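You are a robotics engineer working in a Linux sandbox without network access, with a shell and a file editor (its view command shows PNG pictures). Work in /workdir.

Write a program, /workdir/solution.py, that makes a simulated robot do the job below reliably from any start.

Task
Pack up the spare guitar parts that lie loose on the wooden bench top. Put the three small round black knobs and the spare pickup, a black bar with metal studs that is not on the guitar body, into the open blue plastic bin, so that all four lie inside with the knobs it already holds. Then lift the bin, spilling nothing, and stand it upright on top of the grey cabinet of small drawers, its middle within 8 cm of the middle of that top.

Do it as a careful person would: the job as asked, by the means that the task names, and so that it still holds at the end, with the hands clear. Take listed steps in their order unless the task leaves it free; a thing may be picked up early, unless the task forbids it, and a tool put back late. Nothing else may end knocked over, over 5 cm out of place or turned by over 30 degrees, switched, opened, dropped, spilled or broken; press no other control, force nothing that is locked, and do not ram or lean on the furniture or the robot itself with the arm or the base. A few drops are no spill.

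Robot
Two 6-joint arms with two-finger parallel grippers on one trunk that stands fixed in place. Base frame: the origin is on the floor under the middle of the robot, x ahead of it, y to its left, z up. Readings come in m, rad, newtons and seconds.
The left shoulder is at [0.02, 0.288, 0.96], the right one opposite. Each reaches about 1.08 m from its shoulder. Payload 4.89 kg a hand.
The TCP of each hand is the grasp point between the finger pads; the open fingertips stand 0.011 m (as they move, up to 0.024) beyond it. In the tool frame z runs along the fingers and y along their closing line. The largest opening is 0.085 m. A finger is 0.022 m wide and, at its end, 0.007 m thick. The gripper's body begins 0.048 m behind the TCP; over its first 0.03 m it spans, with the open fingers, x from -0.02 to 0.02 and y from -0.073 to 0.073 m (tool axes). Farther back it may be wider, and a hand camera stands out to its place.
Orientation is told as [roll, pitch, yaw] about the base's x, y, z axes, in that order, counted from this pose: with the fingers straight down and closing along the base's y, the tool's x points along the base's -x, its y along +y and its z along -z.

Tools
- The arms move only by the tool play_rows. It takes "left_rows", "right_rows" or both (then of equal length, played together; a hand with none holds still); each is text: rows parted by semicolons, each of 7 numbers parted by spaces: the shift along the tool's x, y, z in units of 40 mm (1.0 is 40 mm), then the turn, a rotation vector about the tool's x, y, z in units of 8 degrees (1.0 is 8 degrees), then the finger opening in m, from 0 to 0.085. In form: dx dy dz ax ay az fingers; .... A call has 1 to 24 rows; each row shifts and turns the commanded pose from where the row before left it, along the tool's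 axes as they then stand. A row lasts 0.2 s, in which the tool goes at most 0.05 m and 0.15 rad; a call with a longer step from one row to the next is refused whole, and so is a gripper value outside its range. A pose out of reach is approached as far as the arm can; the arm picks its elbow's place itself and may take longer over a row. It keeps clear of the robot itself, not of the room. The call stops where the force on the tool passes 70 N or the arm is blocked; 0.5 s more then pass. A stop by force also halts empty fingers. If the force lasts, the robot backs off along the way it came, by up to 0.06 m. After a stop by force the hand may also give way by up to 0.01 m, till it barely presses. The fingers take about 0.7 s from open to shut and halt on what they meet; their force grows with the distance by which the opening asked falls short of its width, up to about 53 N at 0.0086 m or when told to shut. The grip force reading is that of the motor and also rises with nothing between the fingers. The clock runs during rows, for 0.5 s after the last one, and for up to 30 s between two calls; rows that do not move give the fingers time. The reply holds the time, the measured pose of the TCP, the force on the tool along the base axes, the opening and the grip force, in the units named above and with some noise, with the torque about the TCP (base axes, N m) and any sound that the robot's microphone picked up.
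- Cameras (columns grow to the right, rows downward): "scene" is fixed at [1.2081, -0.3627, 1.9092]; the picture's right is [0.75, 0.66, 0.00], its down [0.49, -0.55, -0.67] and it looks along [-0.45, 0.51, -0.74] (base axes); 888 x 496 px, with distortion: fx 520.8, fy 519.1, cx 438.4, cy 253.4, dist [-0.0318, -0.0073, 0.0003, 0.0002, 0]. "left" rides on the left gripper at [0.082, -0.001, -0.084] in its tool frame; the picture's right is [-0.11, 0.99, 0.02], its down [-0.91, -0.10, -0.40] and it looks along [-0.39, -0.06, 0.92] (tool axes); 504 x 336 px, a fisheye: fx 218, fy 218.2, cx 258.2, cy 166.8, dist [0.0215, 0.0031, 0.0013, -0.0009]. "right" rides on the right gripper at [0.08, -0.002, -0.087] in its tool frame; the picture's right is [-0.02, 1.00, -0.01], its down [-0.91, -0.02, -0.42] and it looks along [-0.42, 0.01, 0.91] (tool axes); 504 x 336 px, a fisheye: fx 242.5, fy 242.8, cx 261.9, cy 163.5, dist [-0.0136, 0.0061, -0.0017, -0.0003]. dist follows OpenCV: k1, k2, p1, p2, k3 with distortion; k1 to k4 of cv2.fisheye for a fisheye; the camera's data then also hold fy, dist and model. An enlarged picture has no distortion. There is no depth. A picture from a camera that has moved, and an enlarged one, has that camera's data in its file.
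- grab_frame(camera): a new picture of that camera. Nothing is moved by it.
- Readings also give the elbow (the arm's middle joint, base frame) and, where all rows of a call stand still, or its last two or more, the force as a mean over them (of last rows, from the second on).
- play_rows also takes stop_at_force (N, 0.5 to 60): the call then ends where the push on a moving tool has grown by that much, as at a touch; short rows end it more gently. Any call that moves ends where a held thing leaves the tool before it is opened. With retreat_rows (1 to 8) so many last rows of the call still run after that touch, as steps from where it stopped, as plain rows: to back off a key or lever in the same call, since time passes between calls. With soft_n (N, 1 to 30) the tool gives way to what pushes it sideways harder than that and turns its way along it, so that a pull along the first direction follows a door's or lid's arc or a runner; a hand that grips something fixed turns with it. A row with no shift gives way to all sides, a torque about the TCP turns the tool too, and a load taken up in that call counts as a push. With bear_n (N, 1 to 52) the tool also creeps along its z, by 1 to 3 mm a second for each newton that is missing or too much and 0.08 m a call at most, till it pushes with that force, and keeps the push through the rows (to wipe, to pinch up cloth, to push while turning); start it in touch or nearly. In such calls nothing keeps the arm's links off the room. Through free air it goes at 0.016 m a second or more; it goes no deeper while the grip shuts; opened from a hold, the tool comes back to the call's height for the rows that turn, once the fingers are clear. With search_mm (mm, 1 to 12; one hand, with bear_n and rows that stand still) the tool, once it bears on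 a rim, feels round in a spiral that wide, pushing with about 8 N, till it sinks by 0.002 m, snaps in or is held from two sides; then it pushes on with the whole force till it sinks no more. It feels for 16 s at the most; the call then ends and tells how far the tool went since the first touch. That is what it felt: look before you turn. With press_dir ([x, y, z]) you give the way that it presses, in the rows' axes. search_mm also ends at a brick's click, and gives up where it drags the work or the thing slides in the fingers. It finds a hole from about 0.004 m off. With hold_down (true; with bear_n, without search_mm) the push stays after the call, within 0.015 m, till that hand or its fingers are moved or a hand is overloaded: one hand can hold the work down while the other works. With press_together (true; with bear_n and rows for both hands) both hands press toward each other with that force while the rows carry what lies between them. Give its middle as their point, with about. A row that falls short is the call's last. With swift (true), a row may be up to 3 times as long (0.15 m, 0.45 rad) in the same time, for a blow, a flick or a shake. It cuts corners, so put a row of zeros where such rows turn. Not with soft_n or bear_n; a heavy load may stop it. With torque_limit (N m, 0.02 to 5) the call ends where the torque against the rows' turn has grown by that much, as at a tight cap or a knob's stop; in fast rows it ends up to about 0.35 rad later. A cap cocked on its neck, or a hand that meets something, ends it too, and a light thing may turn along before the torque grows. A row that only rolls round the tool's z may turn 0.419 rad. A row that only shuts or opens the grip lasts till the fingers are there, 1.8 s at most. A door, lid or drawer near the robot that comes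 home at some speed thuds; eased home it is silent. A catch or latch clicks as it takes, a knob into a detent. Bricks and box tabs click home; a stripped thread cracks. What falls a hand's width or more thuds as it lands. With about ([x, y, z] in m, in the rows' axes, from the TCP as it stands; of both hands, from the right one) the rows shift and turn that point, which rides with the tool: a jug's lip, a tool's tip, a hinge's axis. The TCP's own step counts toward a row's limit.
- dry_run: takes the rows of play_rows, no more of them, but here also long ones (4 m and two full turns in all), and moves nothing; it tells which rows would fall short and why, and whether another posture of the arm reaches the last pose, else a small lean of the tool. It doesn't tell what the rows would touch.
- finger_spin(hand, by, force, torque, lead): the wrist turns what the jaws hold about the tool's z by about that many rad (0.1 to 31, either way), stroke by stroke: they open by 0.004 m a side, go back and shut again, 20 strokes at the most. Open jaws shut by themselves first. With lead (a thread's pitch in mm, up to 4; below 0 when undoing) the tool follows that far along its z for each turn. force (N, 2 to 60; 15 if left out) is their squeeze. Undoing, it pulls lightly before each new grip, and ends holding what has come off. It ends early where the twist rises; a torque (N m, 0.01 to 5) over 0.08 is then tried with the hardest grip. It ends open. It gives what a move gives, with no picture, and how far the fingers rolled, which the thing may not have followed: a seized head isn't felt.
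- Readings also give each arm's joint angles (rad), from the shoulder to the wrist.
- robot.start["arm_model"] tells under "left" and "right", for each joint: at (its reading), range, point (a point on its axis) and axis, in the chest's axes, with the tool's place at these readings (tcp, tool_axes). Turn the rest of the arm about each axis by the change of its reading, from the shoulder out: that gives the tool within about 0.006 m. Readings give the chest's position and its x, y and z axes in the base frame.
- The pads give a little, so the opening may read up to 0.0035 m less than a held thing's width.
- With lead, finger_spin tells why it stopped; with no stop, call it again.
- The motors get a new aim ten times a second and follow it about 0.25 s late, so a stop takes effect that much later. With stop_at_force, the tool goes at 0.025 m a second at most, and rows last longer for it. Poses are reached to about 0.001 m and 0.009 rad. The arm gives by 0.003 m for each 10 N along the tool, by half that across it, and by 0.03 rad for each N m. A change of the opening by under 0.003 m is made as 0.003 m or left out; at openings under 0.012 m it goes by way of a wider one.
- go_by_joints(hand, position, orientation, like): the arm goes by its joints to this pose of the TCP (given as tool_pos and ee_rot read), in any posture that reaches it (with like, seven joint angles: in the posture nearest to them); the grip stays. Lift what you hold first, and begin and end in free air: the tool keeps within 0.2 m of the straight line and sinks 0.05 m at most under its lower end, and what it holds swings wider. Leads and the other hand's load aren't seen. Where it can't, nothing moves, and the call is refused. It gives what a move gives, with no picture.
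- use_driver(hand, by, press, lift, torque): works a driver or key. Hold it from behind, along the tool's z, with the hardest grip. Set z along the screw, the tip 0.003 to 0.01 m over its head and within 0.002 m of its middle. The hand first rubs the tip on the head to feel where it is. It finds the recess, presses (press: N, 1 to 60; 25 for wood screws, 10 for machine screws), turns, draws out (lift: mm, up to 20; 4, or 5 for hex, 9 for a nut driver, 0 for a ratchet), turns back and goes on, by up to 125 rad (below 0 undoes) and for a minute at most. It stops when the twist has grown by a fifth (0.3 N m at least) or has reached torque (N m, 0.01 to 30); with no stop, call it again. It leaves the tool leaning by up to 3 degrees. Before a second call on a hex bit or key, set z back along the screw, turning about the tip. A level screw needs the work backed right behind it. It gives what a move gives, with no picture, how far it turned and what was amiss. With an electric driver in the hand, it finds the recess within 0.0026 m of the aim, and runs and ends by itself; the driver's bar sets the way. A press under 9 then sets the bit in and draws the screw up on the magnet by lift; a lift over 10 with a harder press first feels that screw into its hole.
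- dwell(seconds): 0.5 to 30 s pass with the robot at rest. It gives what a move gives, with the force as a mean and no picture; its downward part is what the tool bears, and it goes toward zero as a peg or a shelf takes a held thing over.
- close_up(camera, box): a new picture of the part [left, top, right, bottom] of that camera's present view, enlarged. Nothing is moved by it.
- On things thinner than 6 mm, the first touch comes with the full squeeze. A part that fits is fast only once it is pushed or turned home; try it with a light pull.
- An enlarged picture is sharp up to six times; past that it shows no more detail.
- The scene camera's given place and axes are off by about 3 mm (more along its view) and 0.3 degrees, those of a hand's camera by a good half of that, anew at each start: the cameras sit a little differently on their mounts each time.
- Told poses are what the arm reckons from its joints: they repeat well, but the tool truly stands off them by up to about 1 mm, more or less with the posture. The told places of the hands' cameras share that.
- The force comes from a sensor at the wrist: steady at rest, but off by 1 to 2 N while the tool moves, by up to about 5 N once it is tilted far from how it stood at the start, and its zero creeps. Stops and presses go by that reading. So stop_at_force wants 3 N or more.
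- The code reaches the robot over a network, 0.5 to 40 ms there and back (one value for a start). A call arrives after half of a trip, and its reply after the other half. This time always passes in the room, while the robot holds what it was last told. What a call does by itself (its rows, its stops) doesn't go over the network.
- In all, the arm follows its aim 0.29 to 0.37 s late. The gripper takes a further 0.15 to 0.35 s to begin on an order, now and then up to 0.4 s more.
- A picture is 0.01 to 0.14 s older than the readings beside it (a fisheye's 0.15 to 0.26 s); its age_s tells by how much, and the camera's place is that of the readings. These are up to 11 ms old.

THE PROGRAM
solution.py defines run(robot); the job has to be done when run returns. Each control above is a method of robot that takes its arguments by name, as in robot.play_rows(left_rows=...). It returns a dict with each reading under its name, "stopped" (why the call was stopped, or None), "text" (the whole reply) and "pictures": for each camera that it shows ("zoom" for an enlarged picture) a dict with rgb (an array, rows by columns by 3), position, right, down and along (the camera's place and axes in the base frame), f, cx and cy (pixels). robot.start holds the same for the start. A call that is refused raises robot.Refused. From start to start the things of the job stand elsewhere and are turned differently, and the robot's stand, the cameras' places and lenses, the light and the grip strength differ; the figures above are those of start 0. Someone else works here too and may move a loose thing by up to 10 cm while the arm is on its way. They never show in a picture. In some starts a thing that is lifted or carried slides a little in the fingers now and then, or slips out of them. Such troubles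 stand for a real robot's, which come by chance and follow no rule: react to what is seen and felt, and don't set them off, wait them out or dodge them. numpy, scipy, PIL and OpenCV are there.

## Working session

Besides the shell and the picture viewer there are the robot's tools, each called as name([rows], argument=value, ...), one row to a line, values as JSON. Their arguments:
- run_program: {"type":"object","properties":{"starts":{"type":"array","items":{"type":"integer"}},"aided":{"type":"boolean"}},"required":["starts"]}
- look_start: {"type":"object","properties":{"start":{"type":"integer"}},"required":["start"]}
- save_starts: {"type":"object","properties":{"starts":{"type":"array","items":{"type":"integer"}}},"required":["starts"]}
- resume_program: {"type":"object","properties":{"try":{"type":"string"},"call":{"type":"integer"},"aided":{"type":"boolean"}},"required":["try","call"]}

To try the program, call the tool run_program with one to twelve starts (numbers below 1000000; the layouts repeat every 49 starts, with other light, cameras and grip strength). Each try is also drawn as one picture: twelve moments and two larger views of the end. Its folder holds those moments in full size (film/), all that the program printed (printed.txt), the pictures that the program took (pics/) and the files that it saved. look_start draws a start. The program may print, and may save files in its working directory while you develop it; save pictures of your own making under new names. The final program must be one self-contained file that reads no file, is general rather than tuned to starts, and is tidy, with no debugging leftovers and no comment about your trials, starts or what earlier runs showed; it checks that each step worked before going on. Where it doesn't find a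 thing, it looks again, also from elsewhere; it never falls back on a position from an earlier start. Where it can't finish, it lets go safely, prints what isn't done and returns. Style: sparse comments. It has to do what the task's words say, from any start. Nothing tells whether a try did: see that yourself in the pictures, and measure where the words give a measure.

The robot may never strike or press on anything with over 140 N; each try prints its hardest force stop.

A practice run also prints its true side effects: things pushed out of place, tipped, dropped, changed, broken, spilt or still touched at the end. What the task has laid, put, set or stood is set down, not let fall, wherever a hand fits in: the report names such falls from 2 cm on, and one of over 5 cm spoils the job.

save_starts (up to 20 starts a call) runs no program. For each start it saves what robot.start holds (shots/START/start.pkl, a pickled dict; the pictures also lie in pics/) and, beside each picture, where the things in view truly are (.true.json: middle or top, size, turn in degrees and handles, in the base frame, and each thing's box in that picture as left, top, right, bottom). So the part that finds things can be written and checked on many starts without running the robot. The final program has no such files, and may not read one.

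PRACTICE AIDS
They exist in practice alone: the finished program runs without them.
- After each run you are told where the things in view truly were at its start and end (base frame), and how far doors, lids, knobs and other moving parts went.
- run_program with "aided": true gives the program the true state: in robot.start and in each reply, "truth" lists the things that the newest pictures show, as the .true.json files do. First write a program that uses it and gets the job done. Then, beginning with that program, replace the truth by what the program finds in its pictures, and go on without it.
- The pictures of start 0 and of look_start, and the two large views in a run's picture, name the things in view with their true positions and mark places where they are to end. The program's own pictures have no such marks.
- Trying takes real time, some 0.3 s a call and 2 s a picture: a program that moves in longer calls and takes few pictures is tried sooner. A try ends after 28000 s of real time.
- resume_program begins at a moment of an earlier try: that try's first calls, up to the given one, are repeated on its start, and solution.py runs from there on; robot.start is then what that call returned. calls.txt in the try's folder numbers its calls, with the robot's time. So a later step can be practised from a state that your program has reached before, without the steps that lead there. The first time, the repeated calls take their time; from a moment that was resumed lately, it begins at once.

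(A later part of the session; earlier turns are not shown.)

```bash
cd /workdir && cat src/50_job.py
```

```text
# ---------------------------------------------------------------- the job

class Job:
    def __init__(self, robot):
        self.robot = robot
        self.arms = [Arm(robot, "left"), Arm(robot, "right")]
        self.bin = self.bench = self.cabinet = self.contents = None
        self.bin_in_doubt = self.shelved = False
        self.to_pack = Counter(knob=3, pickup=1)
        self.lost = Counter()  # parts that left the bench and were not seen in the bin
        self.under_way = None  # the kind of part that was taken up and is not yet counted
        self.taken_from = None  # the pose and opening with which the held thing can be put back
        self.leads, self.dismissed, self.failed_picks = [], [], []
        self.surveys = 0
        self.room_before_loss = None

    # ---- moving and looking

    @property
    def safe_height(self):
        return self.bin.foot[2] + BIN_RIM * self.bin.scale + 0.035

    @property
    def cabinet_top(self):
        return self.cabinet.to_world(UP * CABINET_HEIGHT)

    @property
    def bin_on_bench(self):
        return self.bin.foot[2] < self.bench.height + CABINET_HEIGHT / 2

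    def use(self, arm):
        self.arm = arm
        for other in self.arms:
            if other is not arm and np.linalg.norm(other.pose[:3] - other.rest_pose[:3]) > 0.02:
                other.travel(other.rest_pose, self.safe_height)

    def in_reach(self, points):
        return np.min([level_distance(points, arm.base) for arm in self.arms], axis=0) < 0.92

    def scene(self, trust=1.0):
        return View(self.robot.grab_frame(camera="scene")["pictures"]["scene"], trust=trust)

    def look_at(self, target, distance, radius, direction=-UP):
        height = self.safe_height + 0.025
        options = [(*arm.viewpoint(target, direction, distance, height), arm) for arm in self.arms]
        cost, pose, arm = min(options, key=lambda option: option[0] + 0.15 * (option[2] is not self.arm))
        if np.isinf(cost):
            raise Setback("no camera can be brought to a place that has to be seen")
        self.use(arm)
        arm.opening = 0.085
        arm.travel(pose, height)
        return arm.zoom(target, radius)

    def overviews(self):
        """Pictures from all three cameras, first as the hands stand and then from other places."""
        yield [self.scene()] + [arm.look() for arm in self.arms]
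        for turn, lean in ((0, 20), (35, 25), (-35, 25)):
            for arm in sorted(self.arms, key=lambda arm: arm is not self.arm):
                arm.travel(np.array([0.5, arm.side * 0.28, arm.base[2] + 0.42, turn * DEG, lean * DEG, 0]), 0)
            yield [self.scene()] + [arm.look() for arm in self.arms]

    def withdraw(self):
        """Raise the hand over the bin's rim, and take it out from under the shelf if it is at the cabinet."""
        arm = self.arm
        if arm.from_cabinet(arm.pose) < 0:
            arm.try_go(*arm.way_out(arm.pose, self.safe_height + 0.01), step=0.02)
        else:
            arm.try_go(arm.way_to(arm.pose, self.safe_height)[0], step=0.015)

    # ---- getting to know the place

    def lay_out(self, corner, margin):
        self.bench = Bench(corner)
        for arm, other in zip(self.arms, self.arms[::-1]):
            arm.keep_shoulder_off(self.bench, margin)
            other.posts = arm.resting_posts()

    def find_bench(self):
        for views in self.overviews():
            bin_ = spot_bin(views)
            corner = bin_ and spot_corner(views, bin_)
            if corner:
                break
        else:
            raise Setback("the blue bin was not found on a bench")
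        self.bin = bin_
        self.lay_out(corner, 0.025)
        self.bench.update(self.look_at(corner.to_world([0.25, 0.18, 0]), 0.4, 0.28), bin_)
        bin_.foot[2] = corner.foot[2] = self.feel_bench()
        self.bin = fit_bin(views, bin_, PLACE_AND_SCALE, (0.03, 0.02, 0.01))[0]
        self.lay_out(spot_corner(views, self.bin) or corner, 0.003)
        self.measure_bin(PLACE_AND_SCALE)

    def feel_bench(self):
        arm, spots = self.arm, self.bench.chart.points[::8, ::8].reshape(-1, 3)
        poses = np.hstack([spots + UP * tip_length(0.02), np.zeros_like(spots)])
        merit = np.min([self.bench.room()(spots), 0.4 * distance_to_bin(self.bin, spots) - 0.02,
                        2 * arm.slack(poses)], axis=0)
        if merit.max() < 0.025:
            raise Setback("no bare spot was seen on the bench")
        pose = poses[merit.argmax()]
        arm.opening = 0.02
        arm.travel(shifted(pose, UP * 0.09), self.safe_height)
        if arm.feel_down(shifted(pose, -UP * 0.08)) < 0.002:
            raise Setback("the bench top was not felt")
        height = arm.pose[2] - tip_length(arm.width)
        self.withdraw()
        return height

    def find_cabinet(self):
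        views = []
        ahead = self.bench.corner.yaw
        for arm in self.arms:
            self.use(arm)
            for swing, turn in ((-25, 35), (20, 10), (0, 60), (0, -20)):
                place = arm.base + 0.45 * heading(ahead + (40 + arm.side * swing) * DEG)
                direction = unit(heading(ahead + (45 + arm.side * turn) * DEG) - 0.7 * UP)
                target = at_height(place, self.bench.height + 0.5) + 0.5 * direction
                cost, pose = arm.viewpoint(target, direction, 0.5, self.bench.height + 0.39)
                if np.isinf(cost):
                    continue
                arm.opening = 0.085
                arm.travel(pose, self.safe_height)
                views.append(arm.look())
                cabinet = len(views) > 1 and spot_cabinet(views[-2:], self.bench, self.bin.scale)
                if cabinet:
                    close = arm.zoom(cabinet.to_world(UP * CABINET_HEIGHT / 2), 0.33)
                    cabinet, share = fit_cabinet(views[-2:] + [close, self.scene()], cabinet, PLACE_AND_SCALE)
                    if share > 0.6:
                        self.cabinet = self.arms[0].cabinet = self.arms[1].cabinet = cabinet
                        return
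        raise Setback("the drawer cabinet was not found")

    def spot_bin_again(self):
        found = next(filter(None, map(spot_bin, self.overviews())), None)
        if not found:
            raise Setback("the bin was not found standing anywhere")
        levels = [self.bench.height] + ([self.cabinet_top[2]] if self.cabinet else [])
        level = min(levels, key=lambda z: abs(z - found.foot[2]))
        self.bin = Body.upright(at_height(found.foot, level), found.yaw, self.bin.scale)

    def measure_bin(self, free=PLACE):
        """Look into the bin from above; returns the area of its floor that is newly covered."""
        for _ in range(4):
            view = self.look_at(self.bin.to_world([-0.01, 0, BIN_RIM]), 0.28, 0.19)
            expected, seen = self.bin, track_bin([view], self.bin, free)
            if not seen:
                self.spot_bin_again()
                continue
            self.bin = seen
            if displacement(seen, expected) < 0.03:
                break
        else:
            raise Setback("the bin was not seen standing on the bench")
        self.bin_in_doubt = False
        self.bench.update(view, self.bin)
        before, self.contents = self.contents, bin_contents(view, self.bin)
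        if before is None:
            return 0.0
        return large_patches(self.contents & ~ndimage.binary_dilation(before, disc(4)), 100).sum() * BIN_FLOOR.cell ** 2

    # ---- finding the parts

    def parts_in(self, view, middle, radius):
        plan = Plan(at_height(middle, self.bench.height), radius, 0.002)
        allowed = (self.bench.from_edge(plan.points) > -0.01) & (distance_to_bin(self.bin, plan.points) > 0)
        allowed &= sample(bin_silhouette(view, self.bin), view.project(plan.points)) < 0.5
        return spot_parts(view, plan, allowed, self.bin.scale)

    def scan(self, middle, distance, radius, direction=-UP):
        view = self.look_at(middle, distance, radius, direction)
        self.bench.update(view, self.bin)
        parts = [part for part in self.parts_in(view, middle, radius * 1.1) if self.in_reach(part.body.foot)]
        if self.surveys > 1:
            room = self.bench.room()
            parts = [with_credit_for_place(part, room, self.room_before_loss) for part in parts]
        self.leads += parts
        return parts

    def survey(self):
        steps = np.arange((0.15, 0.06, 0.24)[self.surveys % 3], 1.2, 0.28)
        spots = self.bench.corner.to_world(combinations(steps, steps, [0]))
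        before_cabinet = self.cabinet.to_local(spots)[:, 1] < -CABINET_Y - 0.25
        self.surveys += 1
        self.leads, self.dismissed = [], []
        for spot in sorted(spots[self.in_reach(spots) & before_cabinet], key=lambda spot: -self.arm.side * spot[1]):
            self.scan(spot, 0.44, 0.27)

    def forget(self, place):
        self.leads = [lead for lead in self.leads if level_distance(lead.body.foot, place) > 0.02]

    def follow_leads(self, kind, known):
        """Look closely at the likeliest places until one more part of this kind is certain."""
        for _ in range(6):
            passed = self.dismissed + [part.body.foot for part in known]
            leads = [lead for lead in self.leads if lead.kind == kind and lead.score > 0.8
                     and all(level_distance(lead.body.foot, place) > 0.015 for place in passed)]
            if not leads:
                break
            place = max(leads, key=by_score).body.foot
            self.forget(place)
            for direction in (-UP, 0.25 * unit(place * [1, 1, 0]) - UP):
                near = [part for part in self.scan(place, 0.32, 0.13, direction)
                        if part.kind == kind and level_distance(part.body.foot, place) < 0.04
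                        and all(level_distance(part.body.foot, other.body.foot) > 0.015 for other in known)]
                if not near:
                    break
                if max(near, key=by_score).score > SURE:
                    return max(near, key=by_score)
            self.dismissed += [part.body.foot for part in near]
            self.forget(place)
        return None

    def loose_parts(self):
        """The parts that are still to be packed, each as just seen from near."""
        found = []
        for attempt in range(4):
            if attempt or not self.leads:
                self.survey()
            for kind, count in self.to_pack.items():
                for _ in range(count):
                    part = self.follow_leads(kind, found)
                    if not part:
                        break
                    found.append(part)
                    yield part
            if found:
                return

    # ---- packing the parts

    def transfer_for(self, part, bin_):
        room, floor_room = self.bench.room(), BIN_FLOOR.room(~self.contents)
        transfers = [plan_transfer(arm, part, bin_, room, floor_room, self.failed_picks) for arm in self.arms]
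        return min(transfers, key=lambda transfer: transfer.cost + 0.2 * (transfer.arm is not self.arm))

    def pack_next_part(self):
        """Pack a part that is easy to bring over; where none is, try to stand the bin better first."""
        transfers = []
        for part in self.loose_parts():
            transfers.append(self.transfer_for(part, self.bin))
            if transfers[-1].cost < EASY_TRANSFER:
                break
        if not transfers:
            if self.to_pack - self.lost:
                raise Impasse("no more loose parts were found")
            print("A part that was taken up is no longer on the bench, but was not seen in the bin.")
            self.to_pack.clear()
            return
        cost, arm, part, pose = min(transfers, key=by_cost)
        if cost >= EASY_TRANSFER and self.shift_bin(
                part.body.foot, lambda bin_: self.transfer_for(part, bin_).cost < min(cost - 1.5, 7)):
            return
        if pose is None:
            raise Setback(f"a {part.kind} lies where no hand can take it to the bin")
        self.use(arm)
        self.pick(part, pose)
        self.put_in_bin(part.kind, world_to_tool(pose, part_hull(part)))

    def holds(self, kind):
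        return 0.6 < self.arm.width / (PINCHES[kind].width * self.bin.scale) < 1.25

    def pick(self, part, pose):
        arm, place = self.arm, part.body.foot
        above = arm.over(pose, self.safe_height)
        arm.opening = 0.085
        arm.travel(above, self.safe_height)
        seen = self.parts_in(arm.zoom(place, 0.09), place, 0.06)
        if not any(other.kind == part.kind and level_distance(other.body.foot, place) < 0.008 for other in seen):
            self.failed_picks.append(pose)
            raise Setback(f"the {part.kind} is not where it was seen")
        opening = arm.opening = PINCHES[part.kind].width * part.body.scale + PICK_PLAY
        if arm.feel_down(pose) > 0.004:
            self.failed_picks.append(pose)
            raise Setback(f"the fingers met something on the way down to the {part.kind}")
        self.taken_from = pose, opening
        arm.grip(0)
        if not self.holds(part.kind):
            self.failed_picks.append(pose)
            raise Setback(f"the {part.kind} was not gripped")
        self.under_way = part.kind
        self.forget(place)
        self.bench.clear(part_hull(part))
        arm.go(above, step=0.03)

    def put_in_bin(self, kind, held):
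        arm, failed = self.arm, []
        floor_room = BIN_FLOOR.room(~self.contents)
        for _ in range(6):
            pose, expected = plan_release(arm, kind, held, self.bin, floor_room, failed).pose, self.bin
            if pose is None:
                break
            arm.travel(arm.over(pose, self.safe_height), self.safe_height)
            view = arm.look([held])
            seen = track_bin([view], expected) or track_bin([view, self.scene(FAR_TRUST)], expected)
            if not seen:
                raise Setback("the bin is not where it was seen")
            self.bin = seen
            if displacement(seen, expected) > 0.012:
                continue
            pose = carried_along(pose, expected, seen)
            arm.go(arm.over(pose, self.safe_height - 0.01))
            short = arm.feel_down(pose, force=3)
            if not self.holds(kind):
                raise Setback(f"the {kind} slipped out of the fingers")
            if short < 0.006 + 0.003 * len(failed):
                self.release(PINCHES[kind].width * self.bin.scale + RELEASE_PLAY)
                return
            failed.append(pose)
            self.withdraw()
        raise Setback(f"the {kind} could not be lowered into the bin")

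    def count_part(self):
        """Count the part that was taken up if the bin has gained it."""
        gained = self.measure_bin()
        kind, self.under_way = self.under_way, None
        x, y, _ = PINCHES[kind].half_size
        if gained < 1.1 * x * y:
            self.lost[kind] += 1
            self.leads, self.room_before_loss = [], self.bench.room(unseen_is_free=True)
            raise Setback(f"the {kind} has not arrived in the bin")
        self.to_pack[kind] -= 1

    # ---- moving the bin

    def grip_bin(self, arm, start):
        """Pinch the bin's wall; returns the force reading without its weight."""
        self.use(arm)
        arm.opening = WALL_OPENING
        if self.bin_on_bench:
            arm.travel(arm.over(start, self.safe_height), self.safe_height)
        else:
            outside, *way_in = arm.way_out(start, self.safe_height + 0.01)[::-1]
            arm.travel(outside, self.safe_height)
            arm.go(*way_in, step=0.0125, stop_at_force=12)
        if arm.feel_down(start) > 0.005:
            raise Setback("the fingers met something on the way down to the bin's rim")
        unloaded = arm.upward_force()
        self.taken_from = start, WALL_OPENING
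        if not 0.0005 < arm.grip(0) < 0.009:
            raise Setback("the bin's wall was not gripped")
        seen = track_bin([arm.look(), self.scene(FAR_TRUST)], self.bin)
        if seen and displacement(seen, self.bin) > 0.02:
            raise Setback("the bin is not where it was seen")
        return unloaded

    def carry_bin(self, carry, height):
        """Take the bin by its rim, carry it with its foot at this height and set it down by touch."""
        _, arm, start, end = carry
        unloaded = self.grip_bin(arm, start)
        raised = shifted(start, UP * (height - self.bin.foot[2]))
        arm.go(shifted(start, UP * 0.025), step=0.012)
        if unloaded - arm.upward_force() < 1:
            raise Setback("the bin did not come up with the hand")
        way = arm.route([raised, at_height(end, raised[2])], 0.025)
        arm.go(raised, way[-12:][0], step=0.025)
        arm.go(way[-1], step=0.0125, stop_at_force=12)
        if arm.feel_down(shifted(end, -UP * 0.025), force=6) < 0.002:
            raise Setback("nothing was felt under the bin")
        self.bin = moved_with(self.bin, start, end)
        self.release(WALL_OPENING)

    def shift_bin(self, goal, is_better):
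        """Move the bin to a clear place on the bench that passes the test; tells whether there was one."""
        bin_, steps = self.bin, np.arange(-0.4, 0.41, 0.02)
        now = np.array([*bin_.foot, bin_.yaw])
        stands = now + combinations(steps, steps, [0], np.arange(-180, 180, 15) * DEG)
        room = self.bench.room()(bin_footprints(stands, bin_.scale)).min(1)
        base = min((arm.base for arm in self.arms), key=lambda base: level_distance(base, goal))
        effort = (abs(level_distance(stands, base) - 0.64) + 0.3 * level_distance(stands, now)
                  + 0.03 * abs(stands[:, 3] - now[3]) + 0.15 * shortfall(room, 0.03))
        stands = stands[room > 0.008][np.argsort(effort[room > 0.008])]
        for _ in range(24):
            if not len(stands):
                break
            stand = stands[0]
            way = bin_footprints(np.linspace(now, stand, 12)[2:], bin_.scale)
            blocked = (self.bench.room(unseen_is_free=True)(way) < 0.005) & (self.bench.from_edge(way) > 0.015)
            height = bin_.foot[2] + (0.07 if blocked.any() else 0.03)
            carry = min((plan_carry(arm, bin_, stand[None], np.zeros(1), height) for arm in self.arms), key=by_cost)
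            if carry.start is not None and is_better(Body.upright(stand[:3], stand[3], bin_.scale)):
                self.carry_bin(carry, height)
                self.measure_bin()
                return True
            stands = stands[level_distance(stands, stand) + 0.08 * abs(wrap(stands[:, 3] - stand[3])) > 0.06]
        return False

    def shelve_bin(self):
        def best_carry(bin_):
            return min((plan_shelving(arm, bin_) for arm in self.arms), key=by_cost)

        carry = best_carry(self.bin)
        if carry.cost >= EASY_CARRY and self.bin_on_bench and self.shift_bin(
                self.cabinet_top, lambda bin_: best_carry(bin_).cost < carry.cost - 1):
            return
        if carry.start is None:
            raise Setback("no grip takes the bin to the middle of the cabinet")
        self.carry_bin(carry, self.cabinet_top[2] + 0.04)

    def check_shelved(self):
        """Look at the bin on the cabinet, and move it again if it stands too far from the middle."""
        top = self.cabinet_top
        across = unit((top - self.arm.base) * [1, 1, 0])
        for aside in (0, 0.5, -0.5):
            direction = across + aside * np.cross(UP, across) - 0.5 * UP
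            views = [self.look_at(top + UP * BIN_RIM / 2, 0.5, 0.26, direction), self.scene(FAR_TRUST)]
            seen = track_bin(views, self.bin) or track_bin(views[:1], self.bin)
            if seen:
                break
        else:
            self.spot_bin_again()
            raise Setback("the bin was not seen standing upright on the cabinet")
        self.bin = seen
        self.shelved = level_distance(seen.foot, top) < 0.068
        if not self.shelved:
            self.shelve_bin()

    # ---- the whole

    def release(self, opening):
        self.arm.grip(opening)
        self.taken_from = None
        self.withdraw()

    def let_go(self):
        """Put back whatever is held and take the hand away."""
        arm = self.arm
        if self.taken_from:
            pose, opening = self.taken_from
            if arm.width > 0.001 and np.linalg.norm(arm.pose[:3] - pose[:3]) > 0.01:
                self.withdraw()
                arm.try_go(*arm.way_to(arm.over(pose, self.safe_height), self.safe_height), step=0.025)
                arm.feel_down(at_height(arm.pose, pose[2]))
            self.release(opening)
        elif self.bin:
            self.withdraw()

    def next_step(self):
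        if self.contents is None:
            self.find_bench()
        elif self.cabinet is None:
            self.find_cabinet()
        elif self.under_way:
            self.count_part()
        elif not self.bin_on_bench:
            self.check_shelved()
        elif self.bin_in_doubt:
            self.measure_bin()
        elif any(self.to_pack.values()):
            self.pack_next_part()
        else:
            self.shelve_bin()

    def work(self):
        for _ in range(MOST_STEPS):
            try:
                self.next_step()
            except (Setback, self.robot.Refused) as setback:
                print(f"Setback: {setback}.")
                self.let_go()
                self.bin_in_doubt = True
                if isinstance(setback, Impasse):
                    return
            if self.shelved:
                return

    def report(self):
        undone = [f"{count} {kind}(s) not in the bin" for kind, count in self.to_pack.items() if count]
        if not self.shelved:
            undone.append("the bin does not stand in the middle of the cabinet's top")
        print(f"Not done: {'; '.join(undone)}." if undone else "The bin is packed and stands on the cabinet.")


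def run(robot):
    job = Job(robot)
    try:
        job.work()
    finally:
        job.let_go()
        job.report()
```

```bash
cd /workdir && cat src/23_cabinet.py src/24_parts.py src/30_arm.py
```

```text
# ---------------------------------------------------------------- seeing the cabinet

def cabinet_edges(step):
    """Points on the edges of the case, their directions, and the normals of the two faces that meet at each."""
    half = np.array([CABINET_X, CABINET_Y, CABINET_HEIGHT / 2])
    points, directions, faces = [], [], []
    for axis in range(3):
        along, first, second = np.roll(np.eye(3), -axis, axis=0)
        for a, b in combinations([-1, 1], [-1, 1]):
            middle = (a * first + b * second + UP) * half
            samples, ways = edge_samples([(middle - along * half, middle + along * half)], step)
            points.append(samples)
            directions.append(ways)
            faces.append(np.tile([a * first, b * second], (len(samples), 1, 1)))
    return np.vstack(points), np.vstack(directions), np.vstack(faces)


def faces_eye(eye, points, faces):
    return (((eye[..., None, :] - points)[..., None, :] * faces).sum(-1) > 0).any(-1)


def cabinet_contour(view, cabinet):
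    local, directions, faces = cabinet_edges(0.01)
    keep = faces_eye(cabinet.to_local(view.position), local, faces)
    return local[keep], view.edge_normals(cabinet.to_world(local[keep]), directions[keep] @ rotation(cabinet.angles).T)


def cabinet_likeness(view, feet, yaw, scale):
    """How well the picture's edges run along those of a cabinet standing at each of the feet."""
    log = np.log(blur(view.rgb, 1) + 20)
    slope = cv2.Sobel(log, -1, 1, 0) + 1j * cv2.Sobel(log, -1, 0, 1)
    doubled = (slope ** 2).sum(-1)
    doubled /= abs(doubled) + 0.02
    field = blur(np.stack([doubled.real, doubled.imag], -1).astype(np.float32) * view.clear[..., None], 1.5)
    turn = rotation([yaw, 0, 0])
    local, directions, faces = cabinet_edges(0.04)
    world = feet[:, None] + local * scale @ turn.T
    pixels, normals = view.project(world), view.edge_normals(world, directions @ turn.T)
    agreement = ((sample(field, pixels) @ [1, -1j]) * (normals @ [1, 1j]) ** 2).real
    facing = faces_eye((view.position - feet) @ turn / scale, local, faces)
    inside = combinations([-0.16, -0.05, 0.05, 0.16], [0], [0.06, 0.16, 0.26]) * scale @ turn.T
    rgb = sample(blur(view.rgb, 2), view.project(feet[:, None] + inside))
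    grey = (np.ptp(rgb, axis=-1) < 0.35 * rgb.max(-1)) & (rgb.max(-1) > 30)
    return (agreement * facing).sum(1) / facing.sum(1).clip(1) * grey.mean(1)


def fit_cabinet(views, cabinet, free):
    return fit_to_edges(views, cabinet, cabinet_contour, colour_edge_strength, free, (0.02, 0.012, 0.008))


def spot_cabinet(views, bench, scale):
    """The grey case of the cabinet's size that stands square on the bench, or None."""
    feet = combinations(np.arange(0.2, 1.4, 0.014), np.arange(-1.3, 1.4, 0.014), [bench.height])
    feet = feet[bench.from_edge(feet) > CABINET_Y]
    yaws = bench.corner.yaw + np.array([0, np.pi / 2])
    likeness = np.array([sum(cabinet_likeness(view, feet, yaw, scale) for view in views) for yaw in yaws])
    turn, place = np.unravel_index(likeness.argmax(), likeness.shape)
    yaw = yaws[turn] + np.pi * (feet[place] @ heading(yaws[turn] + np.pi / 2) < 0)
    cabinet, share = fit_cabinet(views, Body.upright(feet[place], yaw, scale), PLACE)
    return cabinet if likeness.max() > 0.36 * len(views) and share > 0.5 else None


# ---------------------------------------------------------------- seeing the loose parts

Part = namedtuple("Part", "kind body score")
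SURE = 1.55  # the score from which a dark thing counts as one of the parts


def by_score(part):
    return part.score


def part_outline(kind):
    """Points round the part at half its height, with their outward normals."""
    if kind == "knob":
        normals = heading(np.arange(16) * np.pi / 8)
        return normals * KNOB_RADIUS + UP * KNOB_HEIGHT / 2, normals
    sides = combinations(np.linspace(-0.85, 0.85, 6), [-1, 1], [1])
    ends = combinations([-1, 1], [-0.3, 0, 0.3], [1])
    points = np.vstack([sides, ends]) * [PICKUP_X, PICKUP_Y, PICKUP_HEIGHT / 2]
    return points, np.vstack([sides * [0, 1, 0], ends * [1, 0, 0]])


def outline_contrast(view, kind, feet, yaws, scale, gap, enough):
    """For each foot and yaw, how much of the part's outline is black or grey within and wood without."""
    warmth = np.log((view.rgb[..., :2].max(-1) - 0.8 * view.rgb[..., 2]).clip(0) + 8)
    warmth = blur(warmth, max(0.3, gap / 3 / view.pixel_size(feet.mean(0))))
    points, normals = part_outline(kind)
    scores = []
    for turn in rotation(np.outer(yaws, [1, 0, 0])):
        within, without = (view.project(feet[:, None] + (points * scale + side * gap * normals) @ turn.T)
                           for side in (-0.8, 1.2))
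        step = (sample(warmth, without) - sample(warmth, within)) * view.sees(within) * view.sees(without)
        scores.append(np.clip(step / enough, -1, 1).mean(1))
    return np.transpose(scores)


def marking(view, kind, body):
    """How clearly the part shows its white pointer line or its row of studs."""
    light = np.log(view.rgb.mean(-1) + 15)
    if kind == "knob":
        line = grid([0.003, 0.0055, 0.008], [0, -0.003, 0.003], [KNOB_HEIGHT])[:, :, 0]
        turns = rotation(np.outer(np.arange(0, 360, 8) * DEG, [1, 0, 0]))
        shifts = combinations([-0.0015, 0, 0.0015], [-0.0015, 0, 0.0015], [0])
        points = np.einsum("tij,abj->tabi", turns, line) + shifts[:, None, None, None]
        values = sample(light, view.project(body.to_world(points)))
        return (values[..., 0] - values[..., 1:].max(-1)).min(-1).max()
    rows = grid(np.linspace(-0.036, 0.036, 72), np.linspace(-0.004, 0.004, 7), [PICKUP_HEIGHT])
    values = sample(light, view.project(body.to_world(rows))).reshape(6, 12, -1)
    return np.ptp(values, axis=1).min(0).max()


def settle_part(view, kind, body):
    for reach in (0.004, 0.0015):
        steps = np.linspace(-reach, reach, 7)
        feet = body.foot + combinations(steps, steps, [0])
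        yaws = body.yaw + (steps * 20 if kind == "pickup" else np.zeros(1))
        scores = outline_contrast(view, kind, feet, yaws, body.scale, 0.002, 3)
        place, turn = np.unravel_index(scores.argmax(), scores.shape)
        body = Body.upright(feet[place], yaws[turn], body.scale)
    return body


def spot_parts(view, plan, allowed, scale):
    """Dark things of a part's outline that lie on wood, at the allowed cells of the plan."""
    rgb, seen = plan.picture(view)
    if (seen & allowed).sum() < 500:
        return []
    light, tint = compare_with_wood(rgb, seen & allowed)
    wood = (seen & (light > 0.45) & (tint < 0.06)).astype(np.float32)
    dark = blur(light, 0.004 / plan.cell) < 0.68
    feet = plan.points[seen & allowed & dark & (blur(wood, 0.02 / plan.cell) > 0.3)]
    parts = []
    for kind, yaws in (("pickup", np.arange(0, 180, 6) * DEG), ("knob", np.zeros(1))) if len(feet) else ():
        scores = outline_contrast(view, kind, feet, yaws, scale, 0.0045, 0.6)
        for pickup in (part for part in parts if part.score > SURE):
            scores[(abs(pickup.body.to_local(feet)) < [PICKUP_X, PICKUP_Y + 0.003, 1]).all(1)] = 0
        while scores.max() > 0.6:
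            place, turn = np.unravel_index(scores.argmax(), scores.shape)
            body = settle_part(view, kind, Body.upright(feet[place], yaws[turn], scale))
            parts.append(Part(kind, body, scores.max() + marking(view, kind, body)))
            scores[np.linalg.norm(feet - feet[place], axis=1) < (0.016 if kind == "knob" else 0.04)] = 0
    return parts


def with_credit_for_place(part, room, earlier_room):
    """A part on another face hides its markings: it counts for as much if it lies alone, or where nothing was."""
    points, normals = part_outline(part.kind)
    alone = room(part.body.to_world(points + 0.016 * normals)).min() > 0.002
    new = earlier_room is not None and earlier_room(part.body.foot) > 0.01
    return part._replace(score=part.score + 0.7) if alone or new else part


BIN_FLOOR = Plan([0, 0, 0.012], 0.13, 0.001)


def bin_contents(view, bin_):
    """The cells of BIN_FLOOR on which something lies."""
    pixels = view.project(bin_.to_world(BIN_FLOOR.points))
    inside = (abs(BIN_FLOOR.points[..., :2]) < [BIN_X - 0.006, BIN_Y - 0.006]).all(-1) & view.sees(pixels)
    blueness, blue = sample(view.blueness, pixels), sample(view.rgb[..., 2], pixels)
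    around = cv2.medianBlur(blue.astype(np.uint8), 61)
    odd = inside & ((blueness < 0.65 * np.median(blueness[inside])) | (blue < 0.6 * around))
    return large_patches(ndimage.binary_fill_holes(ndimage.binary_closing(odd, disc(2))), 40)


# ---------------------------------------------------------------- the arms

Posture = namedtuple("Posture", "bearing radius spare swing twist joints")


class Arm:
    def __init__(self, robot, name):
        self.robot, self.name = robot, name
        self.side = 1 if name == "left" else -1
        self.reading = robot.start
        model = robot.start["arm_model"][name]
        point, axis = np.array(model["point"]), np.array(model["axis"])
        self.base = point[0] + robot.start["chest position"]
        self.upper_arm, self.forearm = (np.linalg.norm(np.cross(point[b] - point[a], axis[1]))
                                        for a, b in ((1, 3), (3, 4)))
        self.wrist_offset = abs((point[5] - point[0]) @ axis[1])
        self.wrist_length = abs((point[6] - point[4]) @ axis[5])
        self.hand_length = abs((model["tcp"] - point[5]) @ axis[6])
        self.pose = self.measured
        self.opening = 0.085
        self.last_bearing = 110 * DEG
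        self.posts = np.array([self.base * [1, -1, 1]])  # the feet of upright lines to keep away from
        self.unreached = []
        self.cabinet = None
        self.lens = (robot.start["pictures"][name]["position"] - self.pose[:3]) @ tool_axes(self.pose)

    @property
    def measured(self):
        roll, pitch, yaw = self.reading[self.name + "_ee_rot"]
        return np.array([*self.reading[self.name + "_tool_pos"], yaw, -pitch, roll])

    @property
    def width(self):
        return self.reading[self.name + "_width"]

    def outline(self, opening):
        return hand_points(opening, self.lens)

    def posture(self, poses):
        """Elbow-up inverse kinematics: the arm's bearing, its spare reach, two wrist angles and wrist points."""
        axes = tool_axes(poses)
        x, z = axes[..., 0], axes[..., 2]
        wrist = poses[..., :3] - self.hand_length * z - self.base
        radius = np.hypot(wrist[..., 0], wrist[..., 1])
        bearing = np.arctan2(wrist[..., 1], wrist[..., 0])
        bearing = bearing + self.side * np.arcsin(np.minimum(self.wrist_offset / radius, 1))
        ahead, aside = heading(bearing), heading(bearing + np.pi / 2)
        link = unit(np.cross(z, aside))
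        forearm_end = wrist - self.wrist_length * link + self.side * self.wrist_offset * aside
        return Posture(bearing=bearing, radius=radius,
                       spare=self.upper_arm + self.forearm - np.linalg.norm(forearm_end, axis=-1),
                       swing=np.arcsin(np.clip((z * aside).sum(-1), -1, 1)),
                       twist=np.arctan2((x * np.cross(z, link)).sum(-1), -(x * link).sum(-1)),
                       joints=np.stack([wrist, wrist - self.wrist_length * link, forearm_end], -2) + self.base)

    def slack(self, poses):
        """How comfortably poses are reached, roughly in metres; negative where they are not."""
        posture = self.posture(poses)
        hand = tool_to_world(poses, np.array([0 * self.lens, self.lens]))
        to_posts = np.concatenate([hand, posture.joints], -2)[..., None, :] - self.posts
        to_posts[..., 2] = np.minimum(to_posts[..., 2], 0)
        unlike = [level_distance(poses, pose) + 0.1 * abs(wrap(poses[..., 3:] - pose[3:])).sum(-1) - 0.05
                  for pose in self.unreached[-3:]]
        return np.min([posture.spare - 0.008,
                       0.4 * (posture.radius - 0.225),
                       level_distance(hand, self.base).min(-1) - 0.2,
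                       posture.joints[..., 0, 0] - 0.16,
                       0.1 * (57 * DEG - abs(self.side * posture.swing + 5 * DEG)),
                       0.1 * (165 * DEG - abs(posture.twist)),
                       0.2 * (66 * DEG + self.side * posture.bearing),
                       0.2 * (self.last_bearing - self.side * posture.bearing),
                       np.linalg.norm(to_posts, axis=-1).min((-2, -1)) - 0.21,
                       *unlike], axis=0)

    def from_cabinet(self, poses):
        """How far hand and wrist keep in front of the cabinet, and so of the wall and its shelves."""
        if self.cabinet is None:
            return np.ones(poses.shape[:-1])
        points = np.concatenate([poses[..., None, :3], self.posture(poses).joints], -2)
        return self.cabinet.scale * (-CABINET_Y - self.cabinet.to_local(points)[..., 1]).min(-1) - 0.12

    def keep_shoulder_off(self, bench, margin):
        """Limit the outward swing where it would bring the shoulder's housing against the bench's edge."""
        depth = max(self.base[2] - bench.height - margin, 0)
        half_width = np.sqrt(max(0.06 ** 2 - depth ** 2, 0))
        bearings = np.arange(0, 110) * DEG
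        housing = (self.base + (0.197 + margin) * heading(self.side * (bearings - np.pi / 2))
                   + half_width * heading(self.side * bearings))
        self.last_bearing = bearings[(bench.from_edge(housing) > 0) & (half_width > 0)].min(initial=110 * DEG)

    @property
    def rest_pose(self):
        direction = self.side * min(25 * DEG, self.last_bearing - 27 * DEG)
        return np.array([*(self.base + 0.35 * heading(direction) + 0.5 * UP), direction, 0, 0])

    def resting_posts(self):
        """Where the hand and the upper arm rise up when the arm rests."""
        inward = heading(self.posture(self.rest_pose).bearing - self.side * np.pi / 2)
        return np.array([self.rest_pose[:3], self.base + 0.15 * inward])

    def unwound(self, pose):
        """The same pose, with the yaw that the last joint reaches without passing its limit."""
        posture = self.posture(pose)
        yaw = posture.bearing + posture.twist
        return np.array([*pose[:3], yaw + wrap(pose[3] - yaw), *pose[4:]])

    def route(self, poses, step):
        """Poses one row apart along straight legs, bent where these would leave the arm's reach."""
        corners = [self.unwound(np.asarray(pose, float)) for pose in poses]
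        path = np.vstack([np.linspace(a, b, 60) for a, b in zip(corners, corners[1:])])
        ends = self.posture(path[[0, -1]])
        for _ in range(4):
            posture = self.posture(path)
            push = (np.minimum(posture.spare - min(0.012, *ends.spare), 0)
                    - np.minimum(posture.radius - min(0.34, *ends.radius), 0))
            path[:, :3] += push[:, None] * heading(posture.bearing)
        changes = np.diff(path, axis=0)
        effort = np.maximum(np.linalg.norm(changes[:, :3], axis=1), abs(changes[:, 3:]).sum(1) / 3.2) / step
        progress = np.concatenate([[0], np.cumsum(effort + 1e-9)])
        marks = np.linspace(0, progress[-1], int(progress[-1]) + 2)
        return np.stack([np.interp(marks, progress, column) for column in path.T], 1)

    def _play(self, path, **options):
        axes = tool_axes(path)
        shifts = np.einsum("ni,nij->nj", np.diff(path[:, :3], axis=0), axes[:-1]) / 0.04
        turns = Rotation.from_matrix(np.swapaxes(axes[:-1], 1, 2) @ axes[1:]).as_rotvec() / (8 * DEG)
        rows = ";".join(" ".join(f"{value:.5f}" for value in (*shift, *turn, self.opening))
                        for shift, turn in zip(shifts, turns))
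        self.reading = self.robot.play_rows(**{self.name + "_rows": rows}, **options)
        miss = self.measured - path[-1]
        miss[3:] = wrap(miss[3:])
        arrived = not self.reading["stopped"] and abs(miss[:3]).max() < 0.006 and abs(miss[3:]).max() < 0.06
        # Rows build on the commanded pose, which the readings only show with the joints' play.
        self.pose = path[-1] + (0.25 if arrived else 1) * miss
        return arrived

    def try_go(self, *poses, step=0.04, **options):
        path = self.route([self.pose, *poses], step)
        return all(self._play(path[i:i + 25], **options) for i in range(0, len(path) - 1, 24))

    def go(self, *poses, **options):
        if not self.try_go(*poses, **options):
            if not self.reading["stopped"]:
                self.unreached.append(poses[-1])
            raise Setback(f"the {self.name} arm did not arrive ({self.reading['stopped'] or 'out of reach'})")

    def over(self, pose, height):
        """The pose, moved up or down until the hand's lowest point is at this height."""
        return shifted(pose, UP * (height - tool_to_world(pose, self.outline(0.02))[:, 2].min()))

    def way_to(self, pose, height):
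        """The corners of a way on which the whole hand keeps above this height."""
        top = max(self.over(self.pose, height)[2], self.over(pose, height)[2], self.pose[2], pose[2])
        return at_height(self.pose, top), at_height(pose, top), pose

    def way_out(self, pose, height):
        """The corners of a low way from a pose at the cabinet: up to this height, then back towards the base."""
        height = max(height, pose[2] + 0.02)
        clear = shifted(at_height(pose, height), -0.04 * heading(pose[3]))
        outside = shifted(clear, 0.3 * unit((self.base - pose[:3]) * [1, 1, 0]))
        return at_height(pose, max(height - 0.03, pose[2])), clear, outside

    def travel(self, pose, height):
        self.go(*self.way_to(pose, height))

    def feel_down(self, pose, force=4):
        """Go down until something is touched; returns the height that was left."""
        self.try_go(pose, step=0.005, stop_at_force=force)
        return self.pose[2] - pose[2]

    def grip(self, opening):
        self.opening = float(np.clip(opening, 0, 0.085))
        self._play(np.tile(self.pose, (3, 1)))
        return self.width

    def upward_force(self):
        self.reading = self.robot.dwell(seconds=0.6)
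        return self.reading[self.name + "_force"][2]

    def view(self, picture, held=()):
        finger = finger_points(self.width)
        clouds = [finger, finger * [1, -1, 1], combinations([-0.02, 0.02], [-0.04, 0.04], [-0.048, -0.08]), *held]
        return View(picture, [tool_to_world(self.measured, cloud) for cloud in clouds])

    def look(self, held=()):
        self.reading = self.robot.dwell(seconds=0.5)
        return self.view(self.robot.grab_frame(camera=self.name)["pictures"][self.name], held)

    def zoom(self, target, radius):
        """An enlarged picture of the ball of this radius around the target."""
        wide = self.look()
        middle, half = wide.project(target), wide.focal[0] * np.arctan(radius / np.linalg.norm(target - wide.position))
        box = np.clip([*(middle - half), *(middle + half)], 0, np.tile(wide.clear.shape[::-1], 2) - 1)
        return self.view(self.robot.close_up(camera=self.name, box=[int(v) for v in box])["pictures"]["zoom"])

    def viewpoint(self, target, direction, distance, lowest):
        """The cost and pose of the best view of the target, past the fingers and nearly along the direction."""
        angles = combinations(np.arange(-180, 180, 15), np.arange(-50, 71, 10), np.arange(-40, 41, 10)) * DEG
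        axes = rotation(angles) @ FINGERS_DOWN
        sight = axes @ [-np.sin(11 * DEG), 0, np.cos(11 * DEG)]
        poses = np.hstack([target - distance * sight - axes @ self.lens, angles])
        twist = self.posture(poses).twist
        cost = (np.arccos(np.clip(sight @ unit(direction), -1, 1)) + 0.15 * abs(angles[:, 2])
                + 0.04 * abs(twist - self.posture(self.pose).twist) + 0.02 * abs(twist)
                + 2 * np.maximum(-self.side * poses[:, 1] - 0.1 * poses[:, 0], 0))
        too_low = tool_to_world(poses, self.outline(0.085))[..., 2].min(1) < lowest
        cost[too_low | (self.slack(poses) < 0.005) | (self.from_cabinet(poses) < 0)] = np.inf
        return cost.min(), poses[cost.argmin()]
```

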